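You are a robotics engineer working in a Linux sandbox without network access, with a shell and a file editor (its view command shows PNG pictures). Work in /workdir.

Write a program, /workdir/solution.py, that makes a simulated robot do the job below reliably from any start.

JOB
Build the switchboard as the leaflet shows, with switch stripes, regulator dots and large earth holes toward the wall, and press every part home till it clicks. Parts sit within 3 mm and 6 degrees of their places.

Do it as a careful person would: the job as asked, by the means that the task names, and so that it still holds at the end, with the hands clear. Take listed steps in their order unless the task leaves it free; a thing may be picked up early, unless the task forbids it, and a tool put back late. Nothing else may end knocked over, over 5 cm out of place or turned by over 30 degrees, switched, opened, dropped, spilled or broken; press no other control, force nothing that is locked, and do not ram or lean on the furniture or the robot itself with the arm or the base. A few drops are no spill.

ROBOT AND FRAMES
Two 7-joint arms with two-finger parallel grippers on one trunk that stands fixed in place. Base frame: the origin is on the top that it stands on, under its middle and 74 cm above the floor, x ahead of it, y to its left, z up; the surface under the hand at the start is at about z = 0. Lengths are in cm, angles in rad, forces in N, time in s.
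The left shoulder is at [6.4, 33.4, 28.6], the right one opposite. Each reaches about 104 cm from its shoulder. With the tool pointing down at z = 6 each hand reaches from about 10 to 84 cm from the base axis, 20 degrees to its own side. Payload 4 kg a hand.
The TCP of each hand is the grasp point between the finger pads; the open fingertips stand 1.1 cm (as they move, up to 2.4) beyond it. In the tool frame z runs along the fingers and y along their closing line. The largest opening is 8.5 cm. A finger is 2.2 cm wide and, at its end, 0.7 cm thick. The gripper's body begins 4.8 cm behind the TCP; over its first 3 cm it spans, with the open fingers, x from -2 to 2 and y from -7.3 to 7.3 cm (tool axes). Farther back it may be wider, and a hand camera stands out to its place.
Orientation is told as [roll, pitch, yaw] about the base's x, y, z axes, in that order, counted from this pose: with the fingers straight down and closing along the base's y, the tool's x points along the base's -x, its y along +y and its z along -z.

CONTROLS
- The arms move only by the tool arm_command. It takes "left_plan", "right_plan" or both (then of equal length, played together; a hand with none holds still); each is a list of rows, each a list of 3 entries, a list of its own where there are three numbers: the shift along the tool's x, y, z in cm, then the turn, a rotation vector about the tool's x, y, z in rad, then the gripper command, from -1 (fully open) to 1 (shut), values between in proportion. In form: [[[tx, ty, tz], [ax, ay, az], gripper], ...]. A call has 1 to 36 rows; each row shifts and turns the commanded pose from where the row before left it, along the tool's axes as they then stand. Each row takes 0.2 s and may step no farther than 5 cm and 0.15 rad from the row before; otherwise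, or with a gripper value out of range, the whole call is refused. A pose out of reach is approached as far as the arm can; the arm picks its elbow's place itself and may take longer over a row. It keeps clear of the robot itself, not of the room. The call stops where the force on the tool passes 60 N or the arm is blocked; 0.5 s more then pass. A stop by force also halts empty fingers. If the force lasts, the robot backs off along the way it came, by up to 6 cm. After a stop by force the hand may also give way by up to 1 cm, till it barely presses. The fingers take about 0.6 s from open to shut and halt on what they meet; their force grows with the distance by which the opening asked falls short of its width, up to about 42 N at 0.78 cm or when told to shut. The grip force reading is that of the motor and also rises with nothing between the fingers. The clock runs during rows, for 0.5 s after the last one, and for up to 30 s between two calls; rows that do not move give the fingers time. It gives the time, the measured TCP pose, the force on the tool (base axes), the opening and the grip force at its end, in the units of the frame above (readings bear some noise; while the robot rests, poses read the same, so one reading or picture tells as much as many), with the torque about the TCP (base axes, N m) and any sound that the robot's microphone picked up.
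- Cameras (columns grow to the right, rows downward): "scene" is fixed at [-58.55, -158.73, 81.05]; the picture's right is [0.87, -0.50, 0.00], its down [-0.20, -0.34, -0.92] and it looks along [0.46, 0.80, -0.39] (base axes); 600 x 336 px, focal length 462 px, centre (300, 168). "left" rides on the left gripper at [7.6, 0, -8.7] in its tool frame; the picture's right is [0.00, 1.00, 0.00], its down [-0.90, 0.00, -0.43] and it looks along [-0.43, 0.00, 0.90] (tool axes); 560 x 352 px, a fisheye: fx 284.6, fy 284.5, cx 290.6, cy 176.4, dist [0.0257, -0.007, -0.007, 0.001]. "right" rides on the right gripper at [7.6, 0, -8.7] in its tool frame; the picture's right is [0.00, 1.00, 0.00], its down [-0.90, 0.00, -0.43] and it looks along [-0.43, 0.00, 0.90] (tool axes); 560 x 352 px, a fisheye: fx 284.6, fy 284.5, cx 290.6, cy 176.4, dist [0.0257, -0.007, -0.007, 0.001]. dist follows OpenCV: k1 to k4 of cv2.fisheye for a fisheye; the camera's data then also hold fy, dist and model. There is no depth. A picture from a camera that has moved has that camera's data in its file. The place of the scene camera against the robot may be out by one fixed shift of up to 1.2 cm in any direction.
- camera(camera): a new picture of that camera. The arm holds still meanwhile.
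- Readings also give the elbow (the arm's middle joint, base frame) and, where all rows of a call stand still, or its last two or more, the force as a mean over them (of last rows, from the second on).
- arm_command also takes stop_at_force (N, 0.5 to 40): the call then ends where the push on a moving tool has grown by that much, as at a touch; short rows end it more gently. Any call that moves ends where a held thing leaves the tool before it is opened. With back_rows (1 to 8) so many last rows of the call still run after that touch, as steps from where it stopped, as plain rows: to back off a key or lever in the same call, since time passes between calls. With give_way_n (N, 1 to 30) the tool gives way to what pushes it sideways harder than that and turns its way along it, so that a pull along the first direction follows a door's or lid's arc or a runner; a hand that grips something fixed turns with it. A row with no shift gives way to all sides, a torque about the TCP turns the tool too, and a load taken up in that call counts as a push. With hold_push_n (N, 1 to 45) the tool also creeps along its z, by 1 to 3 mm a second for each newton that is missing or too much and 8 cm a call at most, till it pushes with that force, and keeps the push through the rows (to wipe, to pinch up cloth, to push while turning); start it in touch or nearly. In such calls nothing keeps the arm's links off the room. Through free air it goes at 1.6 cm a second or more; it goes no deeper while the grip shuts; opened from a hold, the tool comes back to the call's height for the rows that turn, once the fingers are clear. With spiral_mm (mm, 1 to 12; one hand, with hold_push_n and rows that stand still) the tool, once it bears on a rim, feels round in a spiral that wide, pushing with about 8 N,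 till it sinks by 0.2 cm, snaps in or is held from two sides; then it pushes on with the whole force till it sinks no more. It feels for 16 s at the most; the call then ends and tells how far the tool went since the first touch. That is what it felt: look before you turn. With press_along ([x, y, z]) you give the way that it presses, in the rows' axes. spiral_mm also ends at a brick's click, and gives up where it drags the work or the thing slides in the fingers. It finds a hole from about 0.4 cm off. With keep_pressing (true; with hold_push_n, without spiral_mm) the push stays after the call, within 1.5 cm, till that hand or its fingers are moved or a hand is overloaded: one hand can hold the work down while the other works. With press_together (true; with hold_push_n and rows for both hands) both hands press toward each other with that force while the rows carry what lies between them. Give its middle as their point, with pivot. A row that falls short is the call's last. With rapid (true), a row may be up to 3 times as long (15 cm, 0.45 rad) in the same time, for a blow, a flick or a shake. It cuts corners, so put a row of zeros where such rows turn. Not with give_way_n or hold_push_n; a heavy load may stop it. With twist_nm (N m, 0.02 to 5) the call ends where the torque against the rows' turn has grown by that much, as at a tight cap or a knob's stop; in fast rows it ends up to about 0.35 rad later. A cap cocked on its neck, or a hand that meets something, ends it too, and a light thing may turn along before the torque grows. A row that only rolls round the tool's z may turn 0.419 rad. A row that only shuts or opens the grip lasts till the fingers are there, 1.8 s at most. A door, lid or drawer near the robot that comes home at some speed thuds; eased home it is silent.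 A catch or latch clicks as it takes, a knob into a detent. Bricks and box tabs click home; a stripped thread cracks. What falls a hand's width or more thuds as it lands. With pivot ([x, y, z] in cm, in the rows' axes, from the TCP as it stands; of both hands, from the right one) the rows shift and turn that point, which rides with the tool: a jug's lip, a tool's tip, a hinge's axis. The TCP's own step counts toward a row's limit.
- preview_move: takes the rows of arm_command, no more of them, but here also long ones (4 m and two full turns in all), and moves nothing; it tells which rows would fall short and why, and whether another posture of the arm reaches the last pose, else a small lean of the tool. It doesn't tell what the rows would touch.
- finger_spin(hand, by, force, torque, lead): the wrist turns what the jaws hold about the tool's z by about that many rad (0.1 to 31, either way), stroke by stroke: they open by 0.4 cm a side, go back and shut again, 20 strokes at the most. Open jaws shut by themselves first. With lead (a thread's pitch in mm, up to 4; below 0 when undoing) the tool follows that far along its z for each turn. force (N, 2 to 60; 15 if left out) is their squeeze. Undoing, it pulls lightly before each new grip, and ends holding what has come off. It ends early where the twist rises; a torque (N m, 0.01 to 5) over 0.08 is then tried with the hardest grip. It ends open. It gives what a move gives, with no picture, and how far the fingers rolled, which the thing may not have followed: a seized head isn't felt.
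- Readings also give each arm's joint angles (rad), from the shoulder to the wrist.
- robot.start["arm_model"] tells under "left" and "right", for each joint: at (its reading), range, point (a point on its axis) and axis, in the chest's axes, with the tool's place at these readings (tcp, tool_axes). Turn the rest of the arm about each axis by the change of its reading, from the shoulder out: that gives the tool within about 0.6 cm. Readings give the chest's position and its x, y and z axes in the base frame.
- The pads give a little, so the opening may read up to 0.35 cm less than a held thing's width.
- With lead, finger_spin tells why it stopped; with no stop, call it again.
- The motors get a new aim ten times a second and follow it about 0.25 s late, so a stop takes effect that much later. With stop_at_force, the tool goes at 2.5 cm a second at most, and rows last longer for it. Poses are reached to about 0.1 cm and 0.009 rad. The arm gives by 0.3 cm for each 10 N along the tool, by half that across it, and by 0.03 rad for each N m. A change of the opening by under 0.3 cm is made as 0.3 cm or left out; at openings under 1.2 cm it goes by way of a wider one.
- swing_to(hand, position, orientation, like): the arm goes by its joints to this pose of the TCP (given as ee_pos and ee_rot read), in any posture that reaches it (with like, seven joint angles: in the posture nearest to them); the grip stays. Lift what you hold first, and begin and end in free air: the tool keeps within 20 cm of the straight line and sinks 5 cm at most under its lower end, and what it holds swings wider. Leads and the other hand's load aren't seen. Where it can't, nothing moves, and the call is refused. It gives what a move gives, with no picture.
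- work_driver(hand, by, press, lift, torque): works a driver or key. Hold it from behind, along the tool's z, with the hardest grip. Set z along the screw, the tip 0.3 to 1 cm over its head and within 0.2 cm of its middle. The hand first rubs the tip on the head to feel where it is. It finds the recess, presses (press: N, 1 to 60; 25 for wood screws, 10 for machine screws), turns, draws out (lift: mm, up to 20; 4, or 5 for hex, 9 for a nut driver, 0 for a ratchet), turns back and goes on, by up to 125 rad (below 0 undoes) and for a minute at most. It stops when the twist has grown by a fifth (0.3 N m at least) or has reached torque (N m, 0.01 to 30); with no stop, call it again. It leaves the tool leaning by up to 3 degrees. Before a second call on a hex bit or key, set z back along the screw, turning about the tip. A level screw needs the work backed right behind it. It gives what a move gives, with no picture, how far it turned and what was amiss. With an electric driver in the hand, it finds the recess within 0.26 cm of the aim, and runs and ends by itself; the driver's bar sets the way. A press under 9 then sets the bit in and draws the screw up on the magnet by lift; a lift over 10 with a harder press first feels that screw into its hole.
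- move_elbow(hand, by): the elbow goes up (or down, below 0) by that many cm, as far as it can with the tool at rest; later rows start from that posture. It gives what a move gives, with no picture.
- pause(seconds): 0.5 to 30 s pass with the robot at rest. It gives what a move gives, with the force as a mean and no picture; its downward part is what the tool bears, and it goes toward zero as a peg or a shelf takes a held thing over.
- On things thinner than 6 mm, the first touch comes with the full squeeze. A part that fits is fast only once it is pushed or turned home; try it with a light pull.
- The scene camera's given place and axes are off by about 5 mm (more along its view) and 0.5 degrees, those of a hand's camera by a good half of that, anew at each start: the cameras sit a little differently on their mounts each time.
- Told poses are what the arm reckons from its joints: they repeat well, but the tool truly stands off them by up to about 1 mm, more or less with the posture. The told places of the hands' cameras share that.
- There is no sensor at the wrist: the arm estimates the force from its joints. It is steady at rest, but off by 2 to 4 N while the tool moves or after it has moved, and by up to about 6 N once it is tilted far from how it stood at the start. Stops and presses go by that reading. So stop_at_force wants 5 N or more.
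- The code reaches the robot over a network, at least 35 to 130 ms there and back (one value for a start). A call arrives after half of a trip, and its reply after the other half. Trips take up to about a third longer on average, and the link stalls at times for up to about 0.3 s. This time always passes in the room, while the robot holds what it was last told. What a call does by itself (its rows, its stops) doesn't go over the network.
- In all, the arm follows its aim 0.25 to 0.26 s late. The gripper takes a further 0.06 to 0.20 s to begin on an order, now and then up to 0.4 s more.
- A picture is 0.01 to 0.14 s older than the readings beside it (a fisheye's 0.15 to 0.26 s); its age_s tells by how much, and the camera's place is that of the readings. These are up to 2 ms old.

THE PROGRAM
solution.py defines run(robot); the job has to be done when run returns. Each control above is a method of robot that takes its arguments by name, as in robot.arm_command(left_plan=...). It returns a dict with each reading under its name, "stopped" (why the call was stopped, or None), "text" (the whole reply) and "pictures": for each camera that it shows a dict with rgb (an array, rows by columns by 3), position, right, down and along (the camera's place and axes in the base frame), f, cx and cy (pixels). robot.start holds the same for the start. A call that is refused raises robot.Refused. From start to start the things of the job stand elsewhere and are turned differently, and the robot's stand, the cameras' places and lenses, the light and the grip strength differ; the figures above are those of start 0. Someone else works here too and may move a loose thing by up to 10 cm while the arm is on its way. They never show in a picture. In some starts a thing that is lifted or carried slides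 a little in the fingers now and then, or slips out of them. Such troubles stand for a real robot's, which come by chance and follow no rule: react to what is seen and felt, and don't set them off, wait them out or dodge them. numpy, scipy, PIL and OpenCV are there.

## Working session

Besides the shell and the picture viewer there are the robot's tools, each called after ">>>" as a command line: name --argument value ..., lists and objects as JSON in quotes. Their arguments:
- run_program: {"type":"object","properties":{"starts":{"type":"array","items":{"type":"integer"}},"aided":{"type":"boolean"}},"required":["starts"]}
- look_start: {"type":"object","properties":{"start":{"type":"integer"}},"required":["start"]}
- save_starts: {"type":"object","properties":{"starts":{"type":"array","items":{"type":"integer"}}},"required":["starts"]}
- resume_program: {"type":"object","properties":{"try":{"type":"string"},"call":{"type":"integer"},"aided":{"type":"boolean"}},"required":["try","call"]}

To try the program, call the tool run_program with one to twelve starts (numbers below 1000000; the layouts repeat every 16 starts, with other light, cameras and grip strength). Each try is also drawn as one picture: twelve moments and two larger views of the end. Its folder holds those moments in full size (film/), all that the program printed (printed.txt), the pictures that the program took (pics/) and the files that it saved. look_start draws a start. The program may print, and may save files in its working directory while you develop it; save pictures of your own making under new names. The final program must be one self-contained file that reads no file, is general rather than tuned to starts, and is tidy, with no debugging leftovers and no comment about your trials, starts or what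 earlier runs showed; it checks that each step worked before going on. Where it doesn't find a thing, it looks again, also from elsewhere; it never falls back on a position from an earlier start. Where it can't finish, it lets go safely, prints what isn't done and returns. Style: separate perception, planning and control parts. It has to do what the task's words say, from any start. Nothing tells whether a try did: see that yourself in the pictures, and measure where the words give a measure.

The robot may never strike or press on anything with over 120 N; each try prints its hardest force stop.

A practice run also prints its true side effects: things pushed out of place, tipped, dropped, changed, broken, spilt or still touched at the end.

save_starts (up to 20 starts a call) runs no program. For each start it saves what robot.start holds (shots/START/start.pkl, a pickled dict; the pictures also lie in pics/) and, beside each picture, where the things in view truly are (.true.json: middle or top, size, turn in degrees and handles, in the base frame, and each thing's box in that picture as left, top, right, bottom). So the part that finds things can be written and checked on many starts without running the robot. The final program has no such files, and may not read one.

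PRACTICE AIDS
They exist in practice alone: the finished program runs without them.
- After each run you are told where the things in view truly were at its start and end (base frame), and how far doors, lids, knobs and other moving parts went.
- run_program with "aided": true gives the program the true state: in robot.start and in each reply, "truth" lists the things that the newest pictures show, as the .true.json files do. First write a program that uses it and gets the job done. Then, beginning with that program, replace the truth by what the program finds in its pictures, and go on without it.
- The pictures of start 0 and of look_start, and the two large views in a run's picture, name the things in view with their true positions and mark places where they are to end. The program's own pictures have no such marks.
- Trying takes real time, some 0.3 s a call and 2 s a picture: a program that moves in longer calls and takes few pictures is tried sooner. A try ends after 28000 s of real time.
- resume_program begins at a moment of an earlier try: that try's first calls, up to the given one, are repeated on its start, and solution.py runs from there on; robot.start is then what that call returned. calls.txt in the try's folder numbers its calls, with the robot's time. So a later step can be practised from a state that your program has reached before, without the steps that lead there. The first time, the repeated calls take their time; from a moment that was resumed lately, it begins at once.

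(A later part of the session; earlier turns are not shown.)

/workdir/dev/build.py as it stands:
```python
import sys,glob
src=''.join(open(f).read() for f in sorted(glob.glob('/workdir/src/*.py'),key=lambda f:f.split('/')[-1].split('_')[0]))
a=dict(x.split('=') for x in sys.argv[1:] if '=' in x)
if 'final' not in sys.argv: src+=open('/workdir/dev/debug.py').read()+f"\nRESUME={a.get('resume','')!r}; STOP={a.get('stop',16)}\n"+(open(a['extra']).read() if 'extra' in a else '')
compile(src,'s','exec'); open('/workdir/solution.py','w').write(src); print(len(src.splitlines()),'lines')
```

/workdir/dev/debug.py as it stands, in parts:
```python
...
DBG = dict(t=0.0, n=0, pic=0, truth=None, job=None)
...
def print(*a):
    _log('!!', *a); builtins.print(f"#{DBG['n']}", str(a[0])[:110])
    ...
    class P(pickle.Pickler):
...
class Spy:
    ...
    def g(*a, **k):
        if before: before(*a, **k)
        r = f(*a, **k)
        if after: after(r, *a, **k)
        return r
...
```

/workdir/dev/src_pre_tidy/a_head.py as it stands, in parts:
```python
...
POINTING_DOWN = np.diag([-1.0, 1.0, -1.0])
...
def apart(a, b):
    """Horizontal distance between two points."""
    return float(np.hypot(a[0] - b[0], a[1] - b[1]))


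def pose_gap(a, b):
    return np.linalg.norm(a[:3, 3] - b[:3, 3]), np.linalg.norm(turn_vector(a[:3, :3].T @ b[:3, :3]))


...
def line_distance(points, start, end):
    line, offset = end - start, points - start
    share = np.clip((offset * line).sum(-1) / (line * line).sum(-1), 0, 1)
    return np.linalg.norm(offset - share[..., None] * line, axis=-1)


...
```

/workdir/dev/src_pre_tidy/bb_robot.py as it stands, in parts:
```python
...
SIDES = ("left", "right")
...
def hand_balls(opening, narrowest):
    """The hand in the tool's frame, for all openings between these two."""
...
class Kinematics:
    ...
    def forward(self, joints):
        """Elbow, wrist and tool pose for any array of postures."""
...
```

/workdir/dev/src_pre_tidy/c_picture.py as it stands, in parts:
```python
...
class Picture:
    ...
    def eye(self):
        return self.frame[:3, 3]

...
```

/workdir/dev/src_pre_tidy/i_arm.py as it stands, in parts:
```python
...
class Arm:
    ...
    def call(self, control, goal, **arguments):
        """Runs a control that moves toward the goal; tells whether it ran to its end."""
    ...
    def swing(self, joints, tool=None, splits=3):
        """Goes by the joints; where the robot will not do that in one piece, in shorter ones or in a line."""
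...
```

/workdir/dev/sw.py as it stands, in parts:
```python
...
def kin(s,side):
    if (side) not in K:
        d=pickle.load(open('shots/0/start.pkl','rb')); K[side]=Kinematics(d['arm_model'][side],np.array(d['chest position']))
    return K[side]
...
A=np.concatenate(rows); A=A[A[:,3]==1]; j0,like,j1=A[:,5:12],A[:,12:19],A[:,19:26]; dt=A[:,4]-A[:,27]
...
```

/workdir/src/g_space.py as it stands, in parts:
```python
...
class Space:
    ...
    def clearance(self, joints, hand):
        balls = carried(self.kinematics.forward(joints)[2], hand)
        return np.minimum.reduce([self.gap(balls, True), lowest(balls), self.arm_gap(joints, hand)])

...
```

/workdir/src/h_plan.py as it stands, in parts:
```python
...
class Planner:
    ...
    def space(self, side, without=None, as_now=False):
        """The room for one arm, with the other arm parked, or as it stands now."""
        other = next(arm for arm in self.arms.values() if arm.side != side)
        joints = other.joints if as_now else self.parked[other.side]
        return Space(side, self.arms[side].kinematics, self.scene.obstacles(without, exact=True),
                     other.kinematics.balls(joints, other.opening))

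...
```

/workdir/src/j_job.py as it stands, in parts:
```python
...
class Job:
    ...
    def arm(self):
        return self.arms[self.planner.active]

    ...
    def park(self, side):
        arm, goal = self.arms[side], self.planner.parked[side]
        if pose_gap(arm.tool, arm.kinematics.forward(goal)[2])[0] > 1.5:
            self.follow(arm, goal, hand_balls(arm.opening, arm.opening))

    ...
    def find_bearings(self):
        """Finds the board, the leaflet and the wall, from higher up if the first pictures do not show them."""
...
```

```bash
cd /workdir; cat >> dev/sw.py <<'EOF'
print('=====')
D=np.abs(j1-j0); L=[]
for a,x,z in zip(A,j0,j1):
    k=kin(0,'left' if a[2] else 'right'); s=np.linspace(0,1,21)[:,None]; T=k.forward(x+s*(z-x))[2]; Q=T[:,:3,3]
    L.append((np.linalg.norm(np.diff(Q,axis=0),axis=1).sum(),sum(pose_gap(u,v)[1] for u,v in zip(T,T[1:]))))
L=np.array(L); F=np.column_stack([D,L])
for j in range(9):
    r=(dt-.5)/np.maximum(F[:,j],1e-3); m=F[:,j]>np.percentile(F[:,j],85); print(j,np.percentile(r[m],[0,5,25,50]).round(3),end='; ')
print()
# refusals
for f in sorted(glob.glob(f'runs/{int(sys.argv[1]):03d}_*/log.txt')):
    st=int(f.split('start')[1].split('/')[0]); seen=set()
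    for l in open(f):
        m=re.search(r'#(\d+) REFUSED swing_to.*\[(.*)\]',l)
        if m and m[1] not in seen:
            seen.add(m[1]); i=np.flatnonzero((A[:,0]==st)&(A[:,1]==int(m[1])+1))
            if len(i):
                i=i[0]; g=np.array(m[2].split(),float); k=kin(0,'left' if A[i,2] else 'right'); T=k.forward(np.linspace(j0[i],g,21))[2]; Q=T[:,:3,3]
                print(st,m[1],'L' if A[i,2] else 'R',j0[i].round(1),g.round(1),'stray',line_distance(Q,Q[0],Q[-1]).max().round(1),'sink',(min(Q[0,2],Q[-1,2])-Q[:,2].min()).round(1),'z',Q[[0,-1],2].round())
EOF
python dev/sw.py 22 | sed -n '/=====/,$p' | sed 's/  */ /g; s/\[ /[/g'
```

```text
=====
0 [2.54 2.67 2.78 2.93]; 1 [2.71 2.84 3.35 4.48]; 2 [2.86 3.11 4.07 6.76]; 3 [2.63 2.73 2.95 4.05]; 4 [2.94 3.1 3.33 3.78]; 5 [3.04 3.1 3.23 3.68]; 6 [2.78 2.84 2.98 3.02]; 7 [0.04 0.04 0.06 0.06]; 8 [0.95 1.36 1.85 2.6 ]; 
52 440 R [0.3 0.1 -0. 1. -0. 1.6 -0.2] [-0.4 -0.7 -0.1 1. -0.1 1.8 -0.2] stray 6.9 sink 0.0 z [58. 74.]
53 126 L [0. 0.6 0.4 2.1 -1.5 0.5 -1.3] [-0.4 0.6 0. 2. -1.4 -0.8 -0.1] stray 4.2 sink 1.3 z [10. 16.]
53 623 L [-0.1 0.9 0.4 1.3 1.4 -0.4 1.2] [-0.5 0.6 0. 1.9 0.9 0.4 1.8] stray 5.9 sink 0.0 z [19. 10.]
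54 68 L [0.2 0.5 0.1 1.8 -1.1 0.2 -2.2] [0.1 0.6 0. 2. -2.3 -0.6 -1.9] stray 7.1 sink 0.0 z [21. 11.]
54 77 L [0.1 0.6 -0. 2. -2.2 -0.6 -1.9] [-0.2 0.7 -0. 1.7 -1.1 0.3 -2.1] stray 3.2 sink 0.0 z [11. 14.]
54 124 L [0.2 0.7 0. 2. -1.3 -0.5 0.6] [-1. 0.1 0. 2.4 -0.8 0.7 -0.5] stray 7.5 sink 0.0 z [11. 16.]
54 732 R [-0.6 -0.7 -0.4 2. -0.3 1.7 -0.6] [1.5 0.5 -0. 1.8 -0. 0.8 -1. ] stray 13.1 sink 0.0 z [36. 11.]
55 178 R [1.5 0.1 -0.1 2.4 0.4 0.7 0.1] [0.8 0.9 -0. 1.9 1.5 -0.9 -0.5] stray 2.1 sink 0.0 z [15. 10.]
55 227 R [0.6 0.3 0.5 2.1 -0.5 0.4 -1.6] [-0.3 0.8 -0. 2.2 -0.8 -0.9 0.1] stray 7.7 sink 0.0 z [17. 10.]
55 438 R [1.4 0.1 -0.1 2.4 0.8 0.6 -1. ] [0.6 0.8 -0. 2. 1.8 -0.9 -0.4] stray 2.2 sink 0.0 z [17. 10.]
56 233 L [-1.3 0.7 -0.3 2.3 2.1 -0.9 -0.1] [-0.6 0.4 -0.4 2.4 1. 0.4 0.2] stray 7.3 sink 1.1 z [13. 8.]
56 741 L [-0.4 0.5 -0.4 2.2 -1.1 -0.2 -1.9] [-0.2 0.7 0.1 1.4 0. 1. -2.4] stray 8.5 sink 0.0 z [10. 15.]
57 96 R [1.1 0.4 0. 2. 0.5 0.4 -0.2] [0.9 0.8 -0. 1.9 1.6 -0.8 -0.6] stray 9.0 sink 0.0 z [15. 10.]
57 147 R [0.9 0.5 0. 2.2 -1.2 0.4 -1. ] [1.1 0.4 -0. 2.2 -0.1 -0.5 0. ] stray 7.4 sink 0.6 z [10. 24.]
57 360 R [1.6 -0.1 0.2 2.4 0.2 0.9 0.5] [0.6 0.6 -0. 2.2 1.8 -0.8 -0.4] stray 8.4 sink 0.0 z [18. 11.]
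57 361 R [1.2 0.3 0.2 2.3 0.9 0. 0.1] [0.6 0.6 -0. 2.2 1.8 -0.8 -0.4] stray 4.1 sink 0.0 z [15. 11.]
59 662 R [-0.6 0.5 -0.3 2.2 -1.5 -0.2 -1.7] [-0.2 0.8 0.1 1.3 -0.1 1.2 -2.7] stray 8.5 sink 0.0 z [10. 12.]
60 64 R [0.3 0.4 0.1 1.7 -0. 1. -2.6] [0.8 0.2 -0. 2.2 1.3 -0.2 -1.3] stray 10.9 sink 0.1 z [20. 26.]
61 225 R [-0. 0.2 0.4 2.2 -0.4 0.5 -0.3] [0. 0.8 -0. 2.2 -1.7 -1. 0.2] stray 12.4 sink 0.1 z [18. 10.]
62 446 R [0.7 0.5 -0.4 2.3 -1.1 -0.3 -2.1] [0.9 0.6 -0. 2.4 0.4 -0.8 -0.7] stray 6.3 sink 0.0 z [10. 16.]
62 547 R [1.4 0.6 0.4 2.3 1.1 -0.5 2.4] [0.9 0.7 -0. 1.6 -0.2 1.1 2.2] stray 10.6 sink 3.1 z [10. 10.]
63 79 R [-0.3 0.3 0. 2.1 0.3 0.6 -0.3] [-0.8 0.7 -0. 2. 1.3 -0.5 -0.7] stray 3.5 sink 0.0 z [16. 10.]
63 433 R [-0.9 0.6 0. 2.4 2. -0.8 -0.1] [-1. 0.4 -1. 2.2 0.8 0.5 -0. ] stray 7.3 sink 0.6 z [10. 18.]
```

```bash
cd /workdir; cat >> dev/sw.py <<'EOF'
print('#####')
res=dt-(0.6+2.75*big); cross=(j0[:,5]*j1[:,5]<0)
lowq=np.where(cross,0,np.minimum(abs(j0[:,5]),abs(j1[:,5])))
for lo,hi in [(-1,0),(0,.1),(.1,.25),(.25,.5),(.5,9)]:
    m=(lowq>lo)&(lowq<=hi)
    for b0,b1 in [(0,.5),(.5,1),(1,1.6),(1.6,9)]:
        mm=m&(big>b0)&(big<=b1)
        if mm.any(): print((lo,hi),(b0,b1),mm.sum(),'res',np.percentile(res[mm],[0,50,90,100]).round(1))
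for i in np.flatnonzero((res>1.0)&(big<2.0)): print(int(A[i,0]),int(A[i,1]),j0[i].round(1),j1[i].round(1),round(res[i],1),L[i].round(1))
EOF
python dev/sw.py 22 | sed -n '/#####/,$p' | sed 's/  */ /g; s/\[ /[/g'
```

```text
#####
(-1, 0) (0, 0.5) 5 res [0.1 0.1 0.3 0.3]
(-1, 0) (0.5, 1) 33 res [0.1 0.4 1. 1.7]
(-1, 0) (1, 1.6) 27 res [0.1 0.4 1.5 4.2]
(-1, 0) (1.6, 9) 2 res [0.3 0.4 0.5 0.5]
(0, 0.1) (0, 0.5) 1 res [0.3 0.3 0.3 0.3]
(0, 0.1) (0.5, 1) 7 res [0.3 0.5 1. 1.1]
(0.1, 0.25) (0, 0.5) 5 res [0.2 0.3 0.4 0.4]
(0.1, 0.25) (0.5, 1) 18 res [0. 0.3 0.7 1.2]
(0.1, 0.25) (1, 1.6) 3 res [0.3 0.3 0.5 0.5]
(0.25, 0.5) (0, 0.5) 7 res [0.2 0.3 0.4 0.5]
(0.25, 0.5) (0.5, 1) 27 res [0.1 0.3 0.7 1. ]
(0.25, 0.5) (1, 1.6) 6 res [0.3 0.3 0.7 1. ]
(0.25, 0.5) (1.6, 9) 3 res [0.4 0.4 0.5 0.5]
(0.5, 9) (0, 0.5) 235 res [-0. 0.2 0.3 1. ]
(0.5, 9) (0.5, 1) 554 res [-0.2 0.2 0.4 1.4]
(0.5, 9) (1, 1.6) 284 res [-0.4 0.3 0.5 2.2]
(0.5, 9) (1.6, 9) 199 res [-0.3 0.5 1.8 2.7]
53 82 [-0. 0.6 -0. 2.2 1.3 0.6 0.7] [-0.6 0.3 -0. 2.1 0.1 -0.2 -0.1] 4.2 [26.7 2.6]
53 129 [-0.2 0.6 0.2 2.1 -1.4 -0.1 -0.7] [-0.3 0.7 0. 2. -1.4 -0.8 -0.1] 1.2 [16.2 0.8]
53 267 [-0.1 1.2 0. 0.5 0.4 1.7 0.6] [-0.9 0.9 -0. 1.3 -0.5 1.6 1.9] 1.9 [22.6 1.5]
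55 279 [1.4 0.5 -0. 1.8 0.6 0.8 1.8] [0.5 1. -0.4 1.4 0.1 1.6 2.7] 1.1 [19.8 1.4]
56 406 [-0.6 0.7 0. 1.9 -0.5 1.1 -0.4] [0.2 1. 0.1 1.1 0.5 1.7 -1.7] 1.2 [23.1 1.6]
56 742 [-0.4 0.5 -0.4 2.2 -1.1 -0.2 -1.9] [-0.3 0.6 -0.1 1.8 -0.6 0.4 -2.1] 1.0 [9.8 0.4]
57 115 [1.3 0.8 0. 1.2 -0. 1.1 -2.3] [0.5 0.4 0. 1.9 0. 0.8 -1.3] 1.0 [42.6 0.3]
57 148 [0.9 0.5 0. 2.2 -1.2 0.4 -1. ] [1. 0.4 -0. 2.2 -0.7 -0. -0.5] 1.7 [10.5 1.3]
57 149 [1. 0.4 -0. 2.2 -0.7 -0. -0.5] [1.1 0.4 0. 2.2 -0.1 -0.5 0. ] 1.1 [17.5 1.3]
57 433 [0.2 0.5 0. 1.7 -0. 1. 2.2] [-0.5 0.8 -0. 1.3 0. 1. 1.2] 1.0 [39.9 1.7]
58 78 [-0.2 1.1 0. 0.7 0.4 1.5 1. ] [-0.6 1.3 -0.5 0.5 -0.1 1.9 1.8] 1.4 [13.3 1.3]
58 165 [0.4 0.4 -0. 2. 0.5 1. 1.2] [-0.7 1.2 -0. 0.9 -0.7 1.7 2.4] 1.6 [29.6 1.8]
58 224 [-0.1 0.6 0. 2.3 -0.6 -0.6 0.2] [0.1 0.6 0.4 1.9 -0.6 0.4 -0.8] 1.1 [4.6 1.2]
58 640 [-0.7 0.7 0.1 1.5 -0.1 1. -2. ] [-0.1 0.2 -0. 2.3 0. 0.7 -0.8] 1.1 [40.9 2. ]
60 75 [0.6 0.9 -0.1 1.7 1.9 -0.9 -0.8] [1.6 0.7 0.5 1.9 0.6 0.3 -1.3] 2.1 [16.2 1.4]
60 352 [-0.1 0.3 -0. 2.3 0.8 0.7 1. ] [-1.3 1.1 -0.5 1.5 -0.2 1.5 2.5] 1.9 [17.5 1.9]
60 554 [1.1 0.7 -0. 1.6 0.5 1.1 0.9] [0.7 1.1 -0. 1.2 -0.6 1.7 2.6] 2.2 [21.4 1.9]
61 83 [0.9 0.9 -0. 1.4 0.2 1.5 0.7] [0.7 1. -0.1 1.2 -0.4 1.5 2.6] 1.2 [16.8 1.9]
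61 297 [1.1 0.8 -0. 1.3 0.4 1.4 0.8] [0.5 0.9 -0.1 1.7 -0.8 1.3 2.7] 1.8 [22.5 1.9]
61 530 [-0.1 0.4 -0. 2. 0.7 0.8 1.1] [-0.8 1.2 0. 1. -0.7 1.8 2.5] 2.2 [19.9 1.8]
62 500 [-1. 0.9 -0.4 1.7 -0.2 1.6 2.5] [-0.2 0.6 0. 2. 0.6 0.9 0.8] 1.6 [20.1 1.9]
62 612 [1. 0.8 -0. 1.3 0.5 1.4 0.9] [0.4 0.9 -0.1 1.6 -0.7 1.3 2.6] 1.9 [21.7 1.8]
63 321 [0. 0.5 -0.4 2.1 -0.3 1.1 2. ] [1.1 1. -0. 1.2 0.3 1.6 0.4] 1.0 [22.6 1.6]
63 435 [-0.9 0.5 -0.5 2.3 1.4 -0.2 -0.1] [-0.9 0.4 -0.9 2.2 0.7 0.5 -0. ] 1.3 [9.8 0.4]
63 482 [1.2 0.7 0. 1.9 -1.1 -0.4 -2.5] [0.9 0.7 0. 1.4 -0.4 0.6 -2.6] 1.0 [18.3 0.7]
63 542 [0.4 0.5 0. 1.9 -0.6 1. -1.3] [1.3 1.1 0. 1.3 0.6 1.6 -2.6] 1.3 [20.1 1.8]
63 549 [1.3 1.1 0. 1.3 0.6 1.6 -2.6] [0.9 0.7 -0. 1.6 0.2 1.1 -2. ] 1.0 [4.3 0.8]
63 590 [0.9 0.1 -0.1 2.3 0.2 0.5 -0.1] [0.5 0.7 -0. 2.3 1.2 -0.8 -0.2] 2.4 [23.3 1. ]
```

```bash
cd /workdir; cat >> dev/sw.py <<'EOF'
c=cross&(np.abs(j1-j0)[:,5]>.4); f=(j0[c,5]/(j0[c,5]-j1[c,5]))[:,None]; M=j0[c]+f*(j1[c]-j0[c]); d=(j1[c]-j0[c])/(j1[c]-j0[c])[:,5:6]
open('/tmp/cross.py','w').write('CM=np.array(%r)\nCD=np.array(%r)\n'%(M.round(2).tolist(),d.round(2).tolist()))
EOF
python dev/sw.py 22 >/dev/null; cat /tmp/cross.py > dev/x_cross.py; cat >> dev/x_cross.py <<'EOF'
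def run(robot):
    spy = Spy(robot); job = Job(spy); job.find_bearings(); P = job.planner
    side = min(SIDES, key=lambda s: apart(job.arms[s].kinematics.shoulder, job.scene.board[:3, 3]))
    job.park(next(s for s in SIDES if s != side)); P.active = side; arm = job.arm; job.park(side)
    rng = np.random.default_rng(int(abs(robot.start['left_ee_pos'][0] * 100))); sp = P.space(side); hand = hand_balls(8.5, 8.5) + [0, 0, 0, 5]
    q1 = P.parked[side][0] * 0.5; e6 = np.eye(7)[5]
    def go(J, tag):
        T = arm.kinematics.forward(J)[2]; j0, t0 = arm.joints.copy(), DBG['t']
        try: ok = int(arm.call(spy.swing_to, T, hand=side, position=T[:3, 3].tolist(), orientation=Rotation.from_matrix(T[:3, :3] @ POINTING_DOWN).as_euler('xyz').tolist(), like=J.tolist()))
        except Refusal: ok = -1
        with open('x.txt', 'a') as f: builtins.print(*tag, ok, round(DBG['t'] - t0, 2), *j0, *J.round(3), *arm.joints, file=f)
        return ok
    n = 0
    while DBG['t'] < 900 and n < 3000:
        n += 1; i = rng.integers(len(CM)); M, d = CM[i].copy(), CD[i]; M[0] = q1 + rng.uniform(-.2, .2); M[1] -= 0.3; M[3] -= 0.1
        if np.abs(M - arm.joints)[[4, 6]].max() > 1.6 and DBG['t'] > 60: continue
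        h, mix = rng.choice([.1, .2, .35, .6]), rng.choice([0, 1]); v = (mix * d + (1 - mix) * e6) * h * np.sign(arm.joints[5])
        J = np.concatenate([np.linspace(arm.joints, M + v, 10), np.linspace(M + v, M - v, 10)])
        if sp.clearance(J, hand).min() < 0 or (J < arm.kinematics.limits[0] + .1).any() or (J > arm.kinematics.limits[1] - .1).any(): continue
        if go(M + v, (0, h, mix)) == 1: go(M - v, (1, h, mix))
EOF
python dev/build.py extra=dev/x_cross.py
```

```text
2771 lines
```

>>> run_program --starts '[2,3,11]' --aided true

```text
start 2: the program ran to its end; ended at 905 s after 300 calls; force stops 0; side effects: none; picture: runs/023_start2/film.png
truly, at the start (base frame, cm): white switch module middle [31.8, 42.6, 1.1], turned -155.0 degrees; white switch module middle [58.0, 45.1, 1.1], turned 153.0 degrees; white switch module middle [76.2, 24.6, 1.1], turned -155.0 degrees; grey blank module middle [77.9, 43.5, 1.1], turned 14.0 degrees; white switch module middle [69.1, 32.1, 1.1], turned -79.0 degrees; white switch module middle [63.7, 37.3, 1.1], turned -110.0 degrees; regulator module middle [7.4, 16.2, 2.0], turned 34.0 degrees; outlet module middle [27.5, 34.4, 1.5], turned -104.0 degrees; red switch module middle [50.5, 61.7, 1.1], turned -8.0 degrees; indicator module middle [41.4, 41.5, 1.1], turned 31.0 degrees; grey blank module middle [74.8, 37.6, 1.1], turned 44.0 degrees; red switch module middle [44.9, 48.4, 1.1], turned 101.0 degrees; outlet module middle [14.1, 11.4, 1.5], turned -173.0 degrees; regulator grip middle [84.8, 48.9, 0.8], turned -129.0 degrees; orange lens middle [64.0, 62.4, 0.7], turned -88.0 degrees; switchboard cover middle [25.5, -2.2, 2.0], turned -145.0 degrees
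truly, at the end (base frame, cm): white switch module middle [31.8, 42.6, 1.1], turned -155.0 degrees; white switch module middle [58.0, 45.1, 1.1], turned 153.0 degrees; white switch module middle [76.2, 24.6, 1.1], turned -155.0 degrees; grey blank module middle [77.9, 43.5, 1.1], turned 14.0 degrees; white switch module middle [69.1, 32.1, 1.1], turned -79.0 degrees; white switch module middle [63.7, 37.3, 1.1], turned -110.0 degrees; regulator module middle [7.4, 16.2, 2.0], turned 34.0 degrees; outlet module middle [27.5, 34.4, 1.5], turned -104.0 degrees; red switch module middle [50.5, 61.7, 1.1], turned -8.0 degrees; indicator module middle [41.4, 41.5, 1.1], turned 31.0 degrees; grey blank module middle [74.8, 37.6, 1.1], turned 44.0 degrees; red switch module middle [44.9, 48.4, 1.1], turned 101.0 degrees; outlet module middle [14.1, 11.4, 1.5], turned -173.0 degrees; regulator grip middle [84.8, 48.9, 0.8], turned -129.0 degrees; orange lens middle [64.0, 62.4, 0.7], turned -88.0 degrees; switchboard cover middle [25.5, -2.2, 2.0], turned -145.0 degrees

start 3: the program ran to its end; ended at 902 s after 286 calls; force stops 0; side effects: none; picture: runs/023_start3/film.png
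truly, at the start (base frame, cm): white switch module middle [39.5, -36.0, 1.1], turned 54.0 degrees; white switch module middle [43.3, -47.2, 1.1], turned -127.0 degrees; white switch module middle [31.0, -3.8, 1.1], turned -77.0 degrees; grey blank module middle [16.9, -25.6, 1.1], turned 108.0 degrees; white switch module middle [9.8, -8.1, 1.1], turned -37.0 degrees; white switch module middle [28.1, -17.9, 1.1], turned 70.0 degrees; regulator module middle [59.3, -47.4, 2.0], turned 132.0 degrees; outlet module middle [51.8, -53.3, 1.5], turned 91.0 degrees; red switch module middle [32.4, -43.1, 1.1], turned -40.0 degrees; indicator module middle [52.9, -11.9, 1.1], turned 86.0 degrees; grey blank module middle [45.2, -1.9, 1.1], turned 48.0 degrees; red switch module middle [34.3, 4.6, 1.1], turned 167.0 degrees; outlet module middle [62.6, -57.2, 1.5], turned 94.0 degrees; regulator grip middle [31.4, 20.0, 0.8], turned 65.0 degrees; orange lens middle [26.0, 1.2, 0.7], turned 48.0 degrees; switchboard cover middle [67.7, -37.9, 2.0], turned -43.0 degrees
truly, at the end (base frame, cm): white switch module middle [39.5, -36.0, 1.1], turned 54.0 degrees; white switch module middle [43.3, -47.2, 1.1], turned -127.0 degrees; white switch module middle [31.0, -3.8, 1.1], turned -77.0 degrees; grey blank module middle [16.9, -25.6, 1.1], turned 108.0 degrees; white switch module middle [9.8, -8.1, 1.1], turned -37.0 degrees; white switch module middle [28.1, -17.9, 1.1], turned 70.0 degrees; regulator module middle [59.3, -47.4, 2.0], turned 132.0 degrees; outlet module middle [51.8, -53.3, 1.5], turned 91.0 degrees; red switch module middle [32.4, -43.1, 1.1], turned -40.0 degrees; indicator module middle [52.9, -11.9, 1.1], turned 86.0 degrees; grey blank module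 middle [45.2, -1.9, 1.1], turned 48.0 degrees; red switch module middle [34.3, 4.6, 1.1], turned 167.0 degrees; outlet module middle [62.6, -57.2, 1.5], turned 94.0 degrees; regulator grip middle [31.4, 20.0, 0.8], turned 65.0 degrees; orange lens middle [26.0, 1.2, 0.7], turned 48.0 degrees; switchboard cover middle [67.7, -37.9, 2.0], turned -43.0 degrees

start 11: the program ran to its end; ended at 908 s after 296 calls; force stops 0; side effects: none; picture: runs/023_start11/film.png
truly, at the start (base frame, cm): white switch module middle [34.8, -34.2, 1.1], turned -162.0 degrees; white switch module middle [28.9, -5.7, 1.1], turned 84.0 degrees; white switch module middle [22.4, -13.8, 1.1], turned -59.0 degrees; grey blank module middle [13.1, -7.2, 1.5], turned -35.0 degrees; white switch module middle [7.8, 7.2, 1.1], turned -73.0 degrees; white switch module middle [40.7, -2.3, 1.1], turned 98.0 degrees; regulator module middle [65.0, -56.9, 2.0], turned 30.0 degrees; outlet module middle [61.6, -48.9, 1.5], turned -118.0 degrees; red switch module middle [36.0, 3.4, 1.1], turned 166.0 degrees; indicator module middle [48.0, -45.3, 1.1], turned -13.0 degrees; grey blank module middle [17.6, -22.4, 1.1], turned 129.0 degrees; red switch module middle [51.4, -11.2, 1.1], turned 4.0 degrees; outlet module middle [51.3, -53.1, 1.5], turned 178.0 degrees; regulator grip middle [14.3, 2.0, 0.8], turned 48.0 degrees; orange lens middle [23.0, 1.4, 0.7], turned -177.0 degrees; switchboard cover middle [74.4, -43.2, 2.0], turned -43.0 degrees
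truly, at the end (base frame, cm): white switch module middle [34.8, -34.2, 1.1], turned -162.0 degrees; white switch module middle [28.9, -5.7, 1.1], turned 84.0 degrees; white switch module middle [22.4, -13.8, 1.1], turned -59.0 degrees; grey blank module middle [13.1, -7.2, 1.5], turned -35.0 degrees; white switch module middle [7.8, 7.2, 1.1], turned -73.0 degrees; white switch module middle [40.7, -2.3, 1.1], turned 98.0 degrees; regulator module middle [65.0, -56.9, 2.0], turned 30.0 degrees; outlet module middle [61.6, -48.9, 1.5], turned -118.0 degrees; red switch module middle [36.0, 3.4, 1.1], turned 166.0 degrees; indicator module middle [48.0, -45.3, 1.1], turned -13.0 degrees; grey blank module middle [17.6, -22.4, 1.1], turned 129.0 degrees; red switch module middle [51.4, -11.2, 1.1], turned 4.0 degrees; outlet module middle [51.3, -53.1, 1.5], turned 178.0 degrees; regulator grip middle [14.3, 2.0, 0.8], turned 48.0 degrees; orange lens middle [23.0, 1.4, 0.7], turned -177.0 degrees; switchboard cover middle [74.4, -43.2, 2.0], turned -43.0 degrees
```

```bash
cd /workdir; cat > dev/sx.py <<'EOF'
import numpy as np,glob,sys
np.set_printoptions(precision=2,suppress=True,linewidth=200)
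A=np.concatenate([np.loadtxt(f) for f in glob.glob(f'/workdir/runs/{int(sys.argv[1]):03d}_*/x.txt')])
tag,h,mix,ok,dt=A[:,:5].T; j0,like,j1=A[:,5:12],A[:,12:19],A[:,19:26]
big=np.abs(like-j0).max(1); res=dt-(0.6+2.75*big); dev=np.abs(like-j1).max(1)
for t in (1,0):
  for mx in ((0,1) if t else (None,)):
    for hh in (.1,.2,.35,.6):
        m=(tag==t)&(h==hh)&((mix==mx) if t else True); o=m&(ok==1)
        print('cross' if t else 'transfer',mx,hh,m.sum(),'refused',(m&(ok<0)).sum(),'res',np.percentile(res[o],[50,90,100]),'dev',np.percentile(dev[o],[50,90,100]))
EOF
python dev/sx.py 23
```

```text
cross 0 0.1 52 refused 0 res [0.24 0.34 0.94] dev [0.05 0.09 0.13]
cross 0 0.2 48 refused 0 res [0.29 0.36 1.1 ] dev [0.03 0.07 0.09]
cross 0 0.35 58 refused 0 res [0.28 0.4  1.09] dev [0.03 0.06 0.1 ]
cross 0 0.6 59 refused 0 res [0.32 0.42 1.1 ] dev [0.03 0.07 0.19]
cross 1 0.1 52 refused 0 res [0.23 0.39 0.96] dev [0.05 0.09 0.12]
cross 1 0.2 56 refused 0 res [0.28 0.4  0.5 ] dev [0.03 0.05 0.14]
cross 1 0.35 57 refused 0 res [0.28 0.39 1.04] dev [0.02 0.06 0.09]
cross 1 0.6 53 refused 0 res [0.38 0.5  0.93] dev [0.02 0.05 0.25]
transfer None 0.1 104 refused 0 res [0.31 0.49 1.05] dev [0.05 0.1  0.2 ]
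transfer None 0.2 104 refused 0 res [0.32 0.52 1.1 ] dev [0.04 0.08 0.2 ]
transfer None 0.35 115 refused 0 res [0.31 0.59 1.13] dev [0.03 0.07 0.18]
transfer None 0.6 112 refused 0 res [0.31 0.5  1.2 ] dev [0.03 0.11 0.2 ]
```

```bash
cd /workdir; cat > /tmp/t.py <<'EOF'
import numpy as np,glob,re
S=[]
for f in sorted(glob.glob('/workdir/runs/022_*/log.txt')):
    A=np.loadtxt(f.replace('log','swings')); seen=set()
    for l in open(f):
        m=re.search(r'#(\d+) REFUSED swing_to.*\[(.*)\]',l)
        if m and m[1] not in seen:
            seen.add(m[1]); i=np.flatnonzero(A[:,0]==int(m[1])+1)
            g=np.array(m[2].split(),float)
            if len(i) and g[5]*A[i[0],9]<0: S.append([A[i[0],4:11].round(3).tolist(),g.tolist()])
S.append([[0.5,0.35,-0.05,1.89,0.02,0.9,1.8],[0.65,0.64,0,2.34,1.33,-0.73,-0.23]])
print(len(S)); open('/workdir/dev/x_cross2.py','w').write('CS=np.array(%r)\n'%S)
EOF
python /tmp/t.py; cat >> dev/x_cross2.py <<'EOF'
def run(robot):
    spy = Spy(robot); job = Job(spy); job.find_bearings(); P = job.planner
    side = min(SIDES, key=lambda s: apart(job.arms[s].kinematics.shoulder, job.scene.board[:3, 3]))
    job.park(next(s for s in SIDES if s != side)); P.active = side; arm = job.arm; job.park(side)
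    E = np.eye(7); out = np.sign(P.parked[side][0])
    def go(J, tag):
        T = arm.kinematics.forward(J)[2]; j0, t0 = arm.joints.copy(), DBG['t']
        try: ok = int(arm.call(spy.swing_to, T, hand=side, position=T[:3, 3].tolist(), orientation=Rotation.from_matrix(T[:3, :3] @ POINTING_DOWN).as_euler('xyz').tolist(), like=J.tolist()))
        except Refusal: ok = -1
        with open('x.txt', 'a') as f: builtins.print(*tag, ok, round(DBG['t'] - t0, 2), *j0, *J.round(3), *arm.joints, file=f)
    for i, (a, b) in enumerate(CS):
        if i % 2 != (side == 'left'): continue
        shift = (out * 1.4 - (a[0] + b[0]) / 2) * E[0]; a, b = a + shift, b + shift
        for up in (0.0, 0.1, 0.3):
            arm.swing(a - 0.35 * E[1]); arm.swing(a - up * E[1]); go(b - up * E[1], (i, up, 0)); arm.swing(arm.joints - (0.35 - up) * E[1])
EOF
python dev/build.py extra=dev/x_cross2.py
```

```text
21
2765 lines
```

>>> run_program --starts '[2,3]' --aided true

```text
start 2: the program ran to its end; ended at 391 s after 124 calls; force stops 0; side effects: none; picture: runs/024_start2/film.png
truly, at the start (base frame, cm): white switch module middle [31.8, 42.6, 1.1], turned -155.0 degrees; white switch module middle [58.0, 45.1, 1.1], turned 153.0 degrees; white switch module middle [76.2, 24.6, 1.1], turned -155.0 degrees; grey blank module middle [77.9, 43.5, 1.1], turned 14.0 degrees; white switch module middle [69.1, 32.1, 1.1], turned -79.0 degrees; white switch module middle [63.7, 37.3, 1.1], turned -110.0 degrees; regulator module middle [7.4, 16.2, 2.0], turned 34.0 degrees; outlet module middle [27.5, 34.4, 1.5], turned -104.0 degrees; red switch module middle [50.5, 61.7, 1.1], turned -8.0 degrees; indicator module middle [41.4, 41.5, 1.1], turned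 31.0 degrees; grey blank module middle [74.8, 37.6, 1.1], turned 44.0 degrees; red switch module middle [44.9, 48.4, 1.1], turned 101.0 degrees; outlet module middle [14.1, 11.4, 1.5], turned -173.0 degrees; regulator grip middle [84.8, 48.9, 0.8], turned -129.0 degrees; orange lens middle [64.0, 62.4, 0.7], turned -88.0 degrees; switchboard cover middle [25.5, -2.2, 2.0], turned -145.0 degrees
truly, at the end (base frame, cm): white switch module middle [31.8, 42.6, 1.1], turned -155.0 degrees; white switch module middle [58.0, 45.1, 1.1], turned 153.0 degrees; white switch module middle [76.2, 24.6, 1.1], turned -155.0 degrees; grey blank module middle [77.9, 43.5, 1.1], turned 14.0 degrees; white switch module middle [69.1, 32.1, 1.1], turned -79.0 degrees; white switch module middle [63.7, 37.3, 1.1], turned -110.0 degrees; regulator module middle [7.4, 16.2, 2.0], turned 34.0 degrees; outlet module middle [27.5, 34.4, 1.5], turned -104.0 degrees; red switch module middle [50.5, 61.7, 1.1], turned -8.0 degrees; indicator module middle [41.4, 41.5, 1.1], turned 31.0 degrees; grey blank module middle [74.8, 37.6, 1.1], turned 44.0 degrees; red switch module middle [44.9, 48.4, 1.1], turned 101.0 degrees; outlet module middle [14.1, 11.4, 1.5], turned -173.0 degrees; regulator grip middle [84.8, 48.9, 0.8], turned -129.0 degrees; orange lens middle [64.0, 62.4, 0.7], turned -88.0 degrees; switchboard cover middle [25.5, -2.2, 2.0], turned -145.0 degrees

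start 3: the program ran to its end; ended at 450 s after 136 calls; force stops 0; side effects: none; picture: runs/024_start3/film.png
truly, at the start (base frame, cm): white switch module middle [39.5, -36.0, 1.1], turned 54.0 degrees; white switch module middle [43.3, -47.2, 1.1], turned -127.0 degrees; white switch module middle [31.0, -3.8, 1.1], turned -77.0 degrees; grey blank module middle [16.9, -25.6, 1.1], turned 108.0 degrees; white switch module middle [9.8, -8.1, 1.1], turned -37.0 degrees; white switch module middle [28.1, -17.9, 1.1], turned 70.0 degrees; regulator module middle [59.3, -47.4, 2.0], turned 132.0 degrees; outlet module middle [51.8, -53.3, 1.5], turned 91.0 degrees; red switch module middle [32.4, -43.1, 1.1], turned -40.0 degrees; indicator module middle [52.9, -11.9, 1.1], turned 86.0 degrees; grey blank module middle [45.2, -1.9, 1.1], turned 48.0 degrees; red switch module middle [34.3, 4.6, 1.1], turned 167.0 degrees; outlet module middle [62.6, -57.2, 1.5], turned 94.0 degrees; regulator grip middle [31.4, 20.0, 0.8], turned 65.0 degrees; orange lens middle [26.0, 1.2, 0.7], turned 48.0 degrees; switchboard cover middle [67.7, -37.9, 2.0], turned -43.0 degrees
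truly, at the end (base frame, cm): white switch module middle [39.5, -36.0, 1.1], turned 54.0 degrees; white switch module middle [43.3, -47.2, 1.1], turned -127.0 degrees; white switch module middle [31.0, -3.8, 1.1], turned -77.0 degrees; grey blank module middle [16.9, -25.6, 1.1], turned 108.0 degrees; white switch module middle [9.8, -8.1, 1.1], turned -37.0 degrees; white switch module middle [28.1, -17.9, 1.1], turned 70.0 degrees; regulator module middle [59.3, -47.4, 2.0], turned 132.0 degrees; outlet module middle [51.8, -53.3, 1.5], turned 91.0 degrees; red switch module middle [32.4, -43.1, 1.1], turned -40.0 degrees; indicator module middle [52.9, -11.9, 1.1], turned 86.0 degrees; grey blank module middle [45.2, -1.9, 1.1], turned 48.0 degrees; red switch module middle [34.3, 4.6, 1.1], turned 167.0 degrees; outlet module middle [62.6, -57.2, 1.5], turned 94.0 degrees; regulator grip middle [31.4, 20.0, 0.8], turned 65.0 degrees; orange lens middle [26.0, 1.2, 0.7], turned 48.0 degrees; switchboard cover middle [67.7, -37.9, 2.0], turned -43.0 degrees
```

```bash
cd /workdir; python - <<'EOF'
import numpy as np,glob
np.set_printoptions(precision=1,suppress=True,linewidth=200)
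A=np.concatenate([np.loadtxt(f) for f in glob.glob('/workdir/runs/024_*/x.txt')])
for i in sorted(set(A[:,0])):
    R=A[A[:,0]==i]; print(int(i),R[0,5:12],R[0,12:19],' | '.join('REF' if r[3]<0 else f"{'ok' if r[3] else 'STOP'} {r[4]-.6-2.75*np.abs(r[12:19]-r[5:12]).max():.1f} {np.abs(r[12:19]-r[19:26]).max():.1f}" for r in R))
EOF
```

```text
0 [-1.2  0.6  0.5  2.1 -1.5  0.5 -1.3] [-1.6  0.7  0.   2.  -1.4 -0.8 -0.1] ok 0.3 0.1 | ok 0.4 0.0 | ok 0.3 0.1
1 [-1.2  0.9  0.4  1.3  1.4 -0.4  1.2] [-1.6  0.6  0.   1.9  0.9  0.3  1.8] ok 0.2 0.0 | ok 0.3 0.0 | ok 1.0 0.0
2 [-1.3  0.5  0.1  1.8 -1.2  0.2 -2.2] [-1.5  0.6  0.   1.9 -2.3 -0.6 -1.9] ok 0.4 0.0 | ok 0.5 0.0 | ok 0.5 0.0
3 [-1.2  0.6  0.   2.  -2.3 -0.6 -1.9] [-1.5  0.7 -0.   1.7 -1.1  0.3 -2.1] ok 0.3 0.0 | ok 0.3 0.0 | ok 0.3 0.1
4 [-0.8  0.7  0.1  2.  -1.3 -0.5  0.6] [-2.   0.1  0.   2.4 -0.8  0.7 -0.5] ok 0.3 0.1 | ok 0.3 0.2 | ok 0.3 0.1
5 [-1.1  0.1 -0.1  2.4  0.4  0.7  0.1] [-1.7  0.9 -0.   1.9  1.5 -0.9 -0.5] ok 0.4 0.0 | ok 0.4 0.0 | ok 0.4 0.0
6 [-1.   0.3  0.5  2.1 -0.5  0.4 -1.6] [-1.8  0.8 -0.   2.2 -0.8 -0.9  0.1] ok 0.4 0.0 | ok 0.4 0.1 | ok 0.3 0.0
7 [-1.   0.1 -0.1  2.4  0.8  0.6 -1. ] [-1.8  0.8 -0.   2.   1.8 -0.9 -0.4] ok 0.4 0.0 | ok 0.4 0.0 | ok 0.4 0.0
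8 [-1.8  0.7 -0.3  2.3  2.1 -0.9 -0.1] [-1.   0.4 -0.5  2.4  1.   0.4  0.2] ok 0.4 0.0 | ok 0.4 0.0 | ok 0.3 0.0
9 [-1.5  0.5 -0.5  2.2 -1.2 -0.2 -1.8] [-1.3  0.7  0.1  1.4  0.1  1.  -2.4] ok 0.3 0.1 | ok 0.2 0.1 | ok 0.3 0.1
10 [-1.3  0.4  0.   2.   0.5  0.4 -0.2] [-1.5  0.8 -0.   1.9  1.6 -0.8 -0.6] REF | ok 0.3 0.0 | ok 0.3 0.0
11 [-1.5  0.5  0.   2.2 -1.2  0.4 -1. ] [-1.3  0.4 -0.   2.2 -0.1 -0.5  0.1] ok 0.4 0.0 | ok 0.3 0.0 | ok 0.3 0.0
12 [-0.9 -0.1  0.2  2.4  0.2  0.9  0.5] [-1.9  0.6 -0.   2.2  1.8 -0.8 -0.4] ok 0.5 0.0 | ok 0.4 0.0 | ok 0.4 0.1
13 [-1.1  0.3  0.2  2.3  0.8  0.   0.2] [-1.7  0.6 -0.   2.2  1.8 -0.8 -0.4] ok 0.2 0.0 | ok 0.2 0.0 | ok 0.3 0.0
14 [-1.6  0.5 -0.2  2.2 -1.5 -0.2 -1.8] [-1.2  0.8  0.1  1.3 -0.1  1.2 -2.7] ok 0.4 0.0 | ok 0.5 0.1 | ok 0.4 0.0
15 [-1.6  0.4  0.1  1.7 -0.   1.  -2.6] [-1.2  0.2 -0.   2.2  1.3 -0.2 -1.3] ok 0.3 0.0 | ok 0.2 0.1 | ok 0.3 0.0
16 [-1.4  0.2  0.5  2.2 -0.4  0.5 -0.2] [-1.4  0.8 -0.   2.2 -1.7 -1.   0.2] ok 0.8 0.1 | ok 0.3 0.1 | ok 1.7 0.1
17 [-1.1  0.6  0.4  2.3  1.1 -0.5  2.4] [-1.7  0.7 -0.   1.6 -0.2  1.1  2.2] ok 0.3 0.0 | ok 0.4 0.0 | ok 0.4 0.0
18 [-1.1  0.3  0.   2.1  0.3  0.6 -0.3] [-1.7  0.7 -0.   2.   1.3 -0.5 -0.7] ok 0.4 0.0 | ok 0.4 0.0 | ok 0.4 0.0
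19 [-1.3  0.6  0.   2.4  2.  -0.8 -0.1] [-1.4  0.4 -0.9  2.1  0.8  0.5 -0.1] ok 0.3 0.0 | ok 0.4 0.0 | ok 0.3 0.1
20 [-1.5  0.4 -0.1  1.9  0.   0.9  1.8] [-1.3  0.6  0.   2.3  1.3 -0.7 -0.2] ok 0.5 0.0 | ok 0.9 0.0 | ok 0.7 0.0
```

```bash
cd /workdir; ls; wc -l src/*.py; ls runs | tail -5
```

```text
dev
pics
runs
shots
solution.py
src
start0
v
   135 src/a_head.py
   223 src/b_product.py
   136 src/bb_robot.py
   158 src/c_picture.py
   140 src/d_fit.py
   164 src/e_sight.py
   112 src/ee_stray.py
   530 src/f_scene.py
   159 src/g_space.py
   329 src/h_plan.py
   107 src/i_arm.py
   442 src/j_job.py
  2635 total
023_start11
023_start2
023_start3
024_start2
024_start3
```

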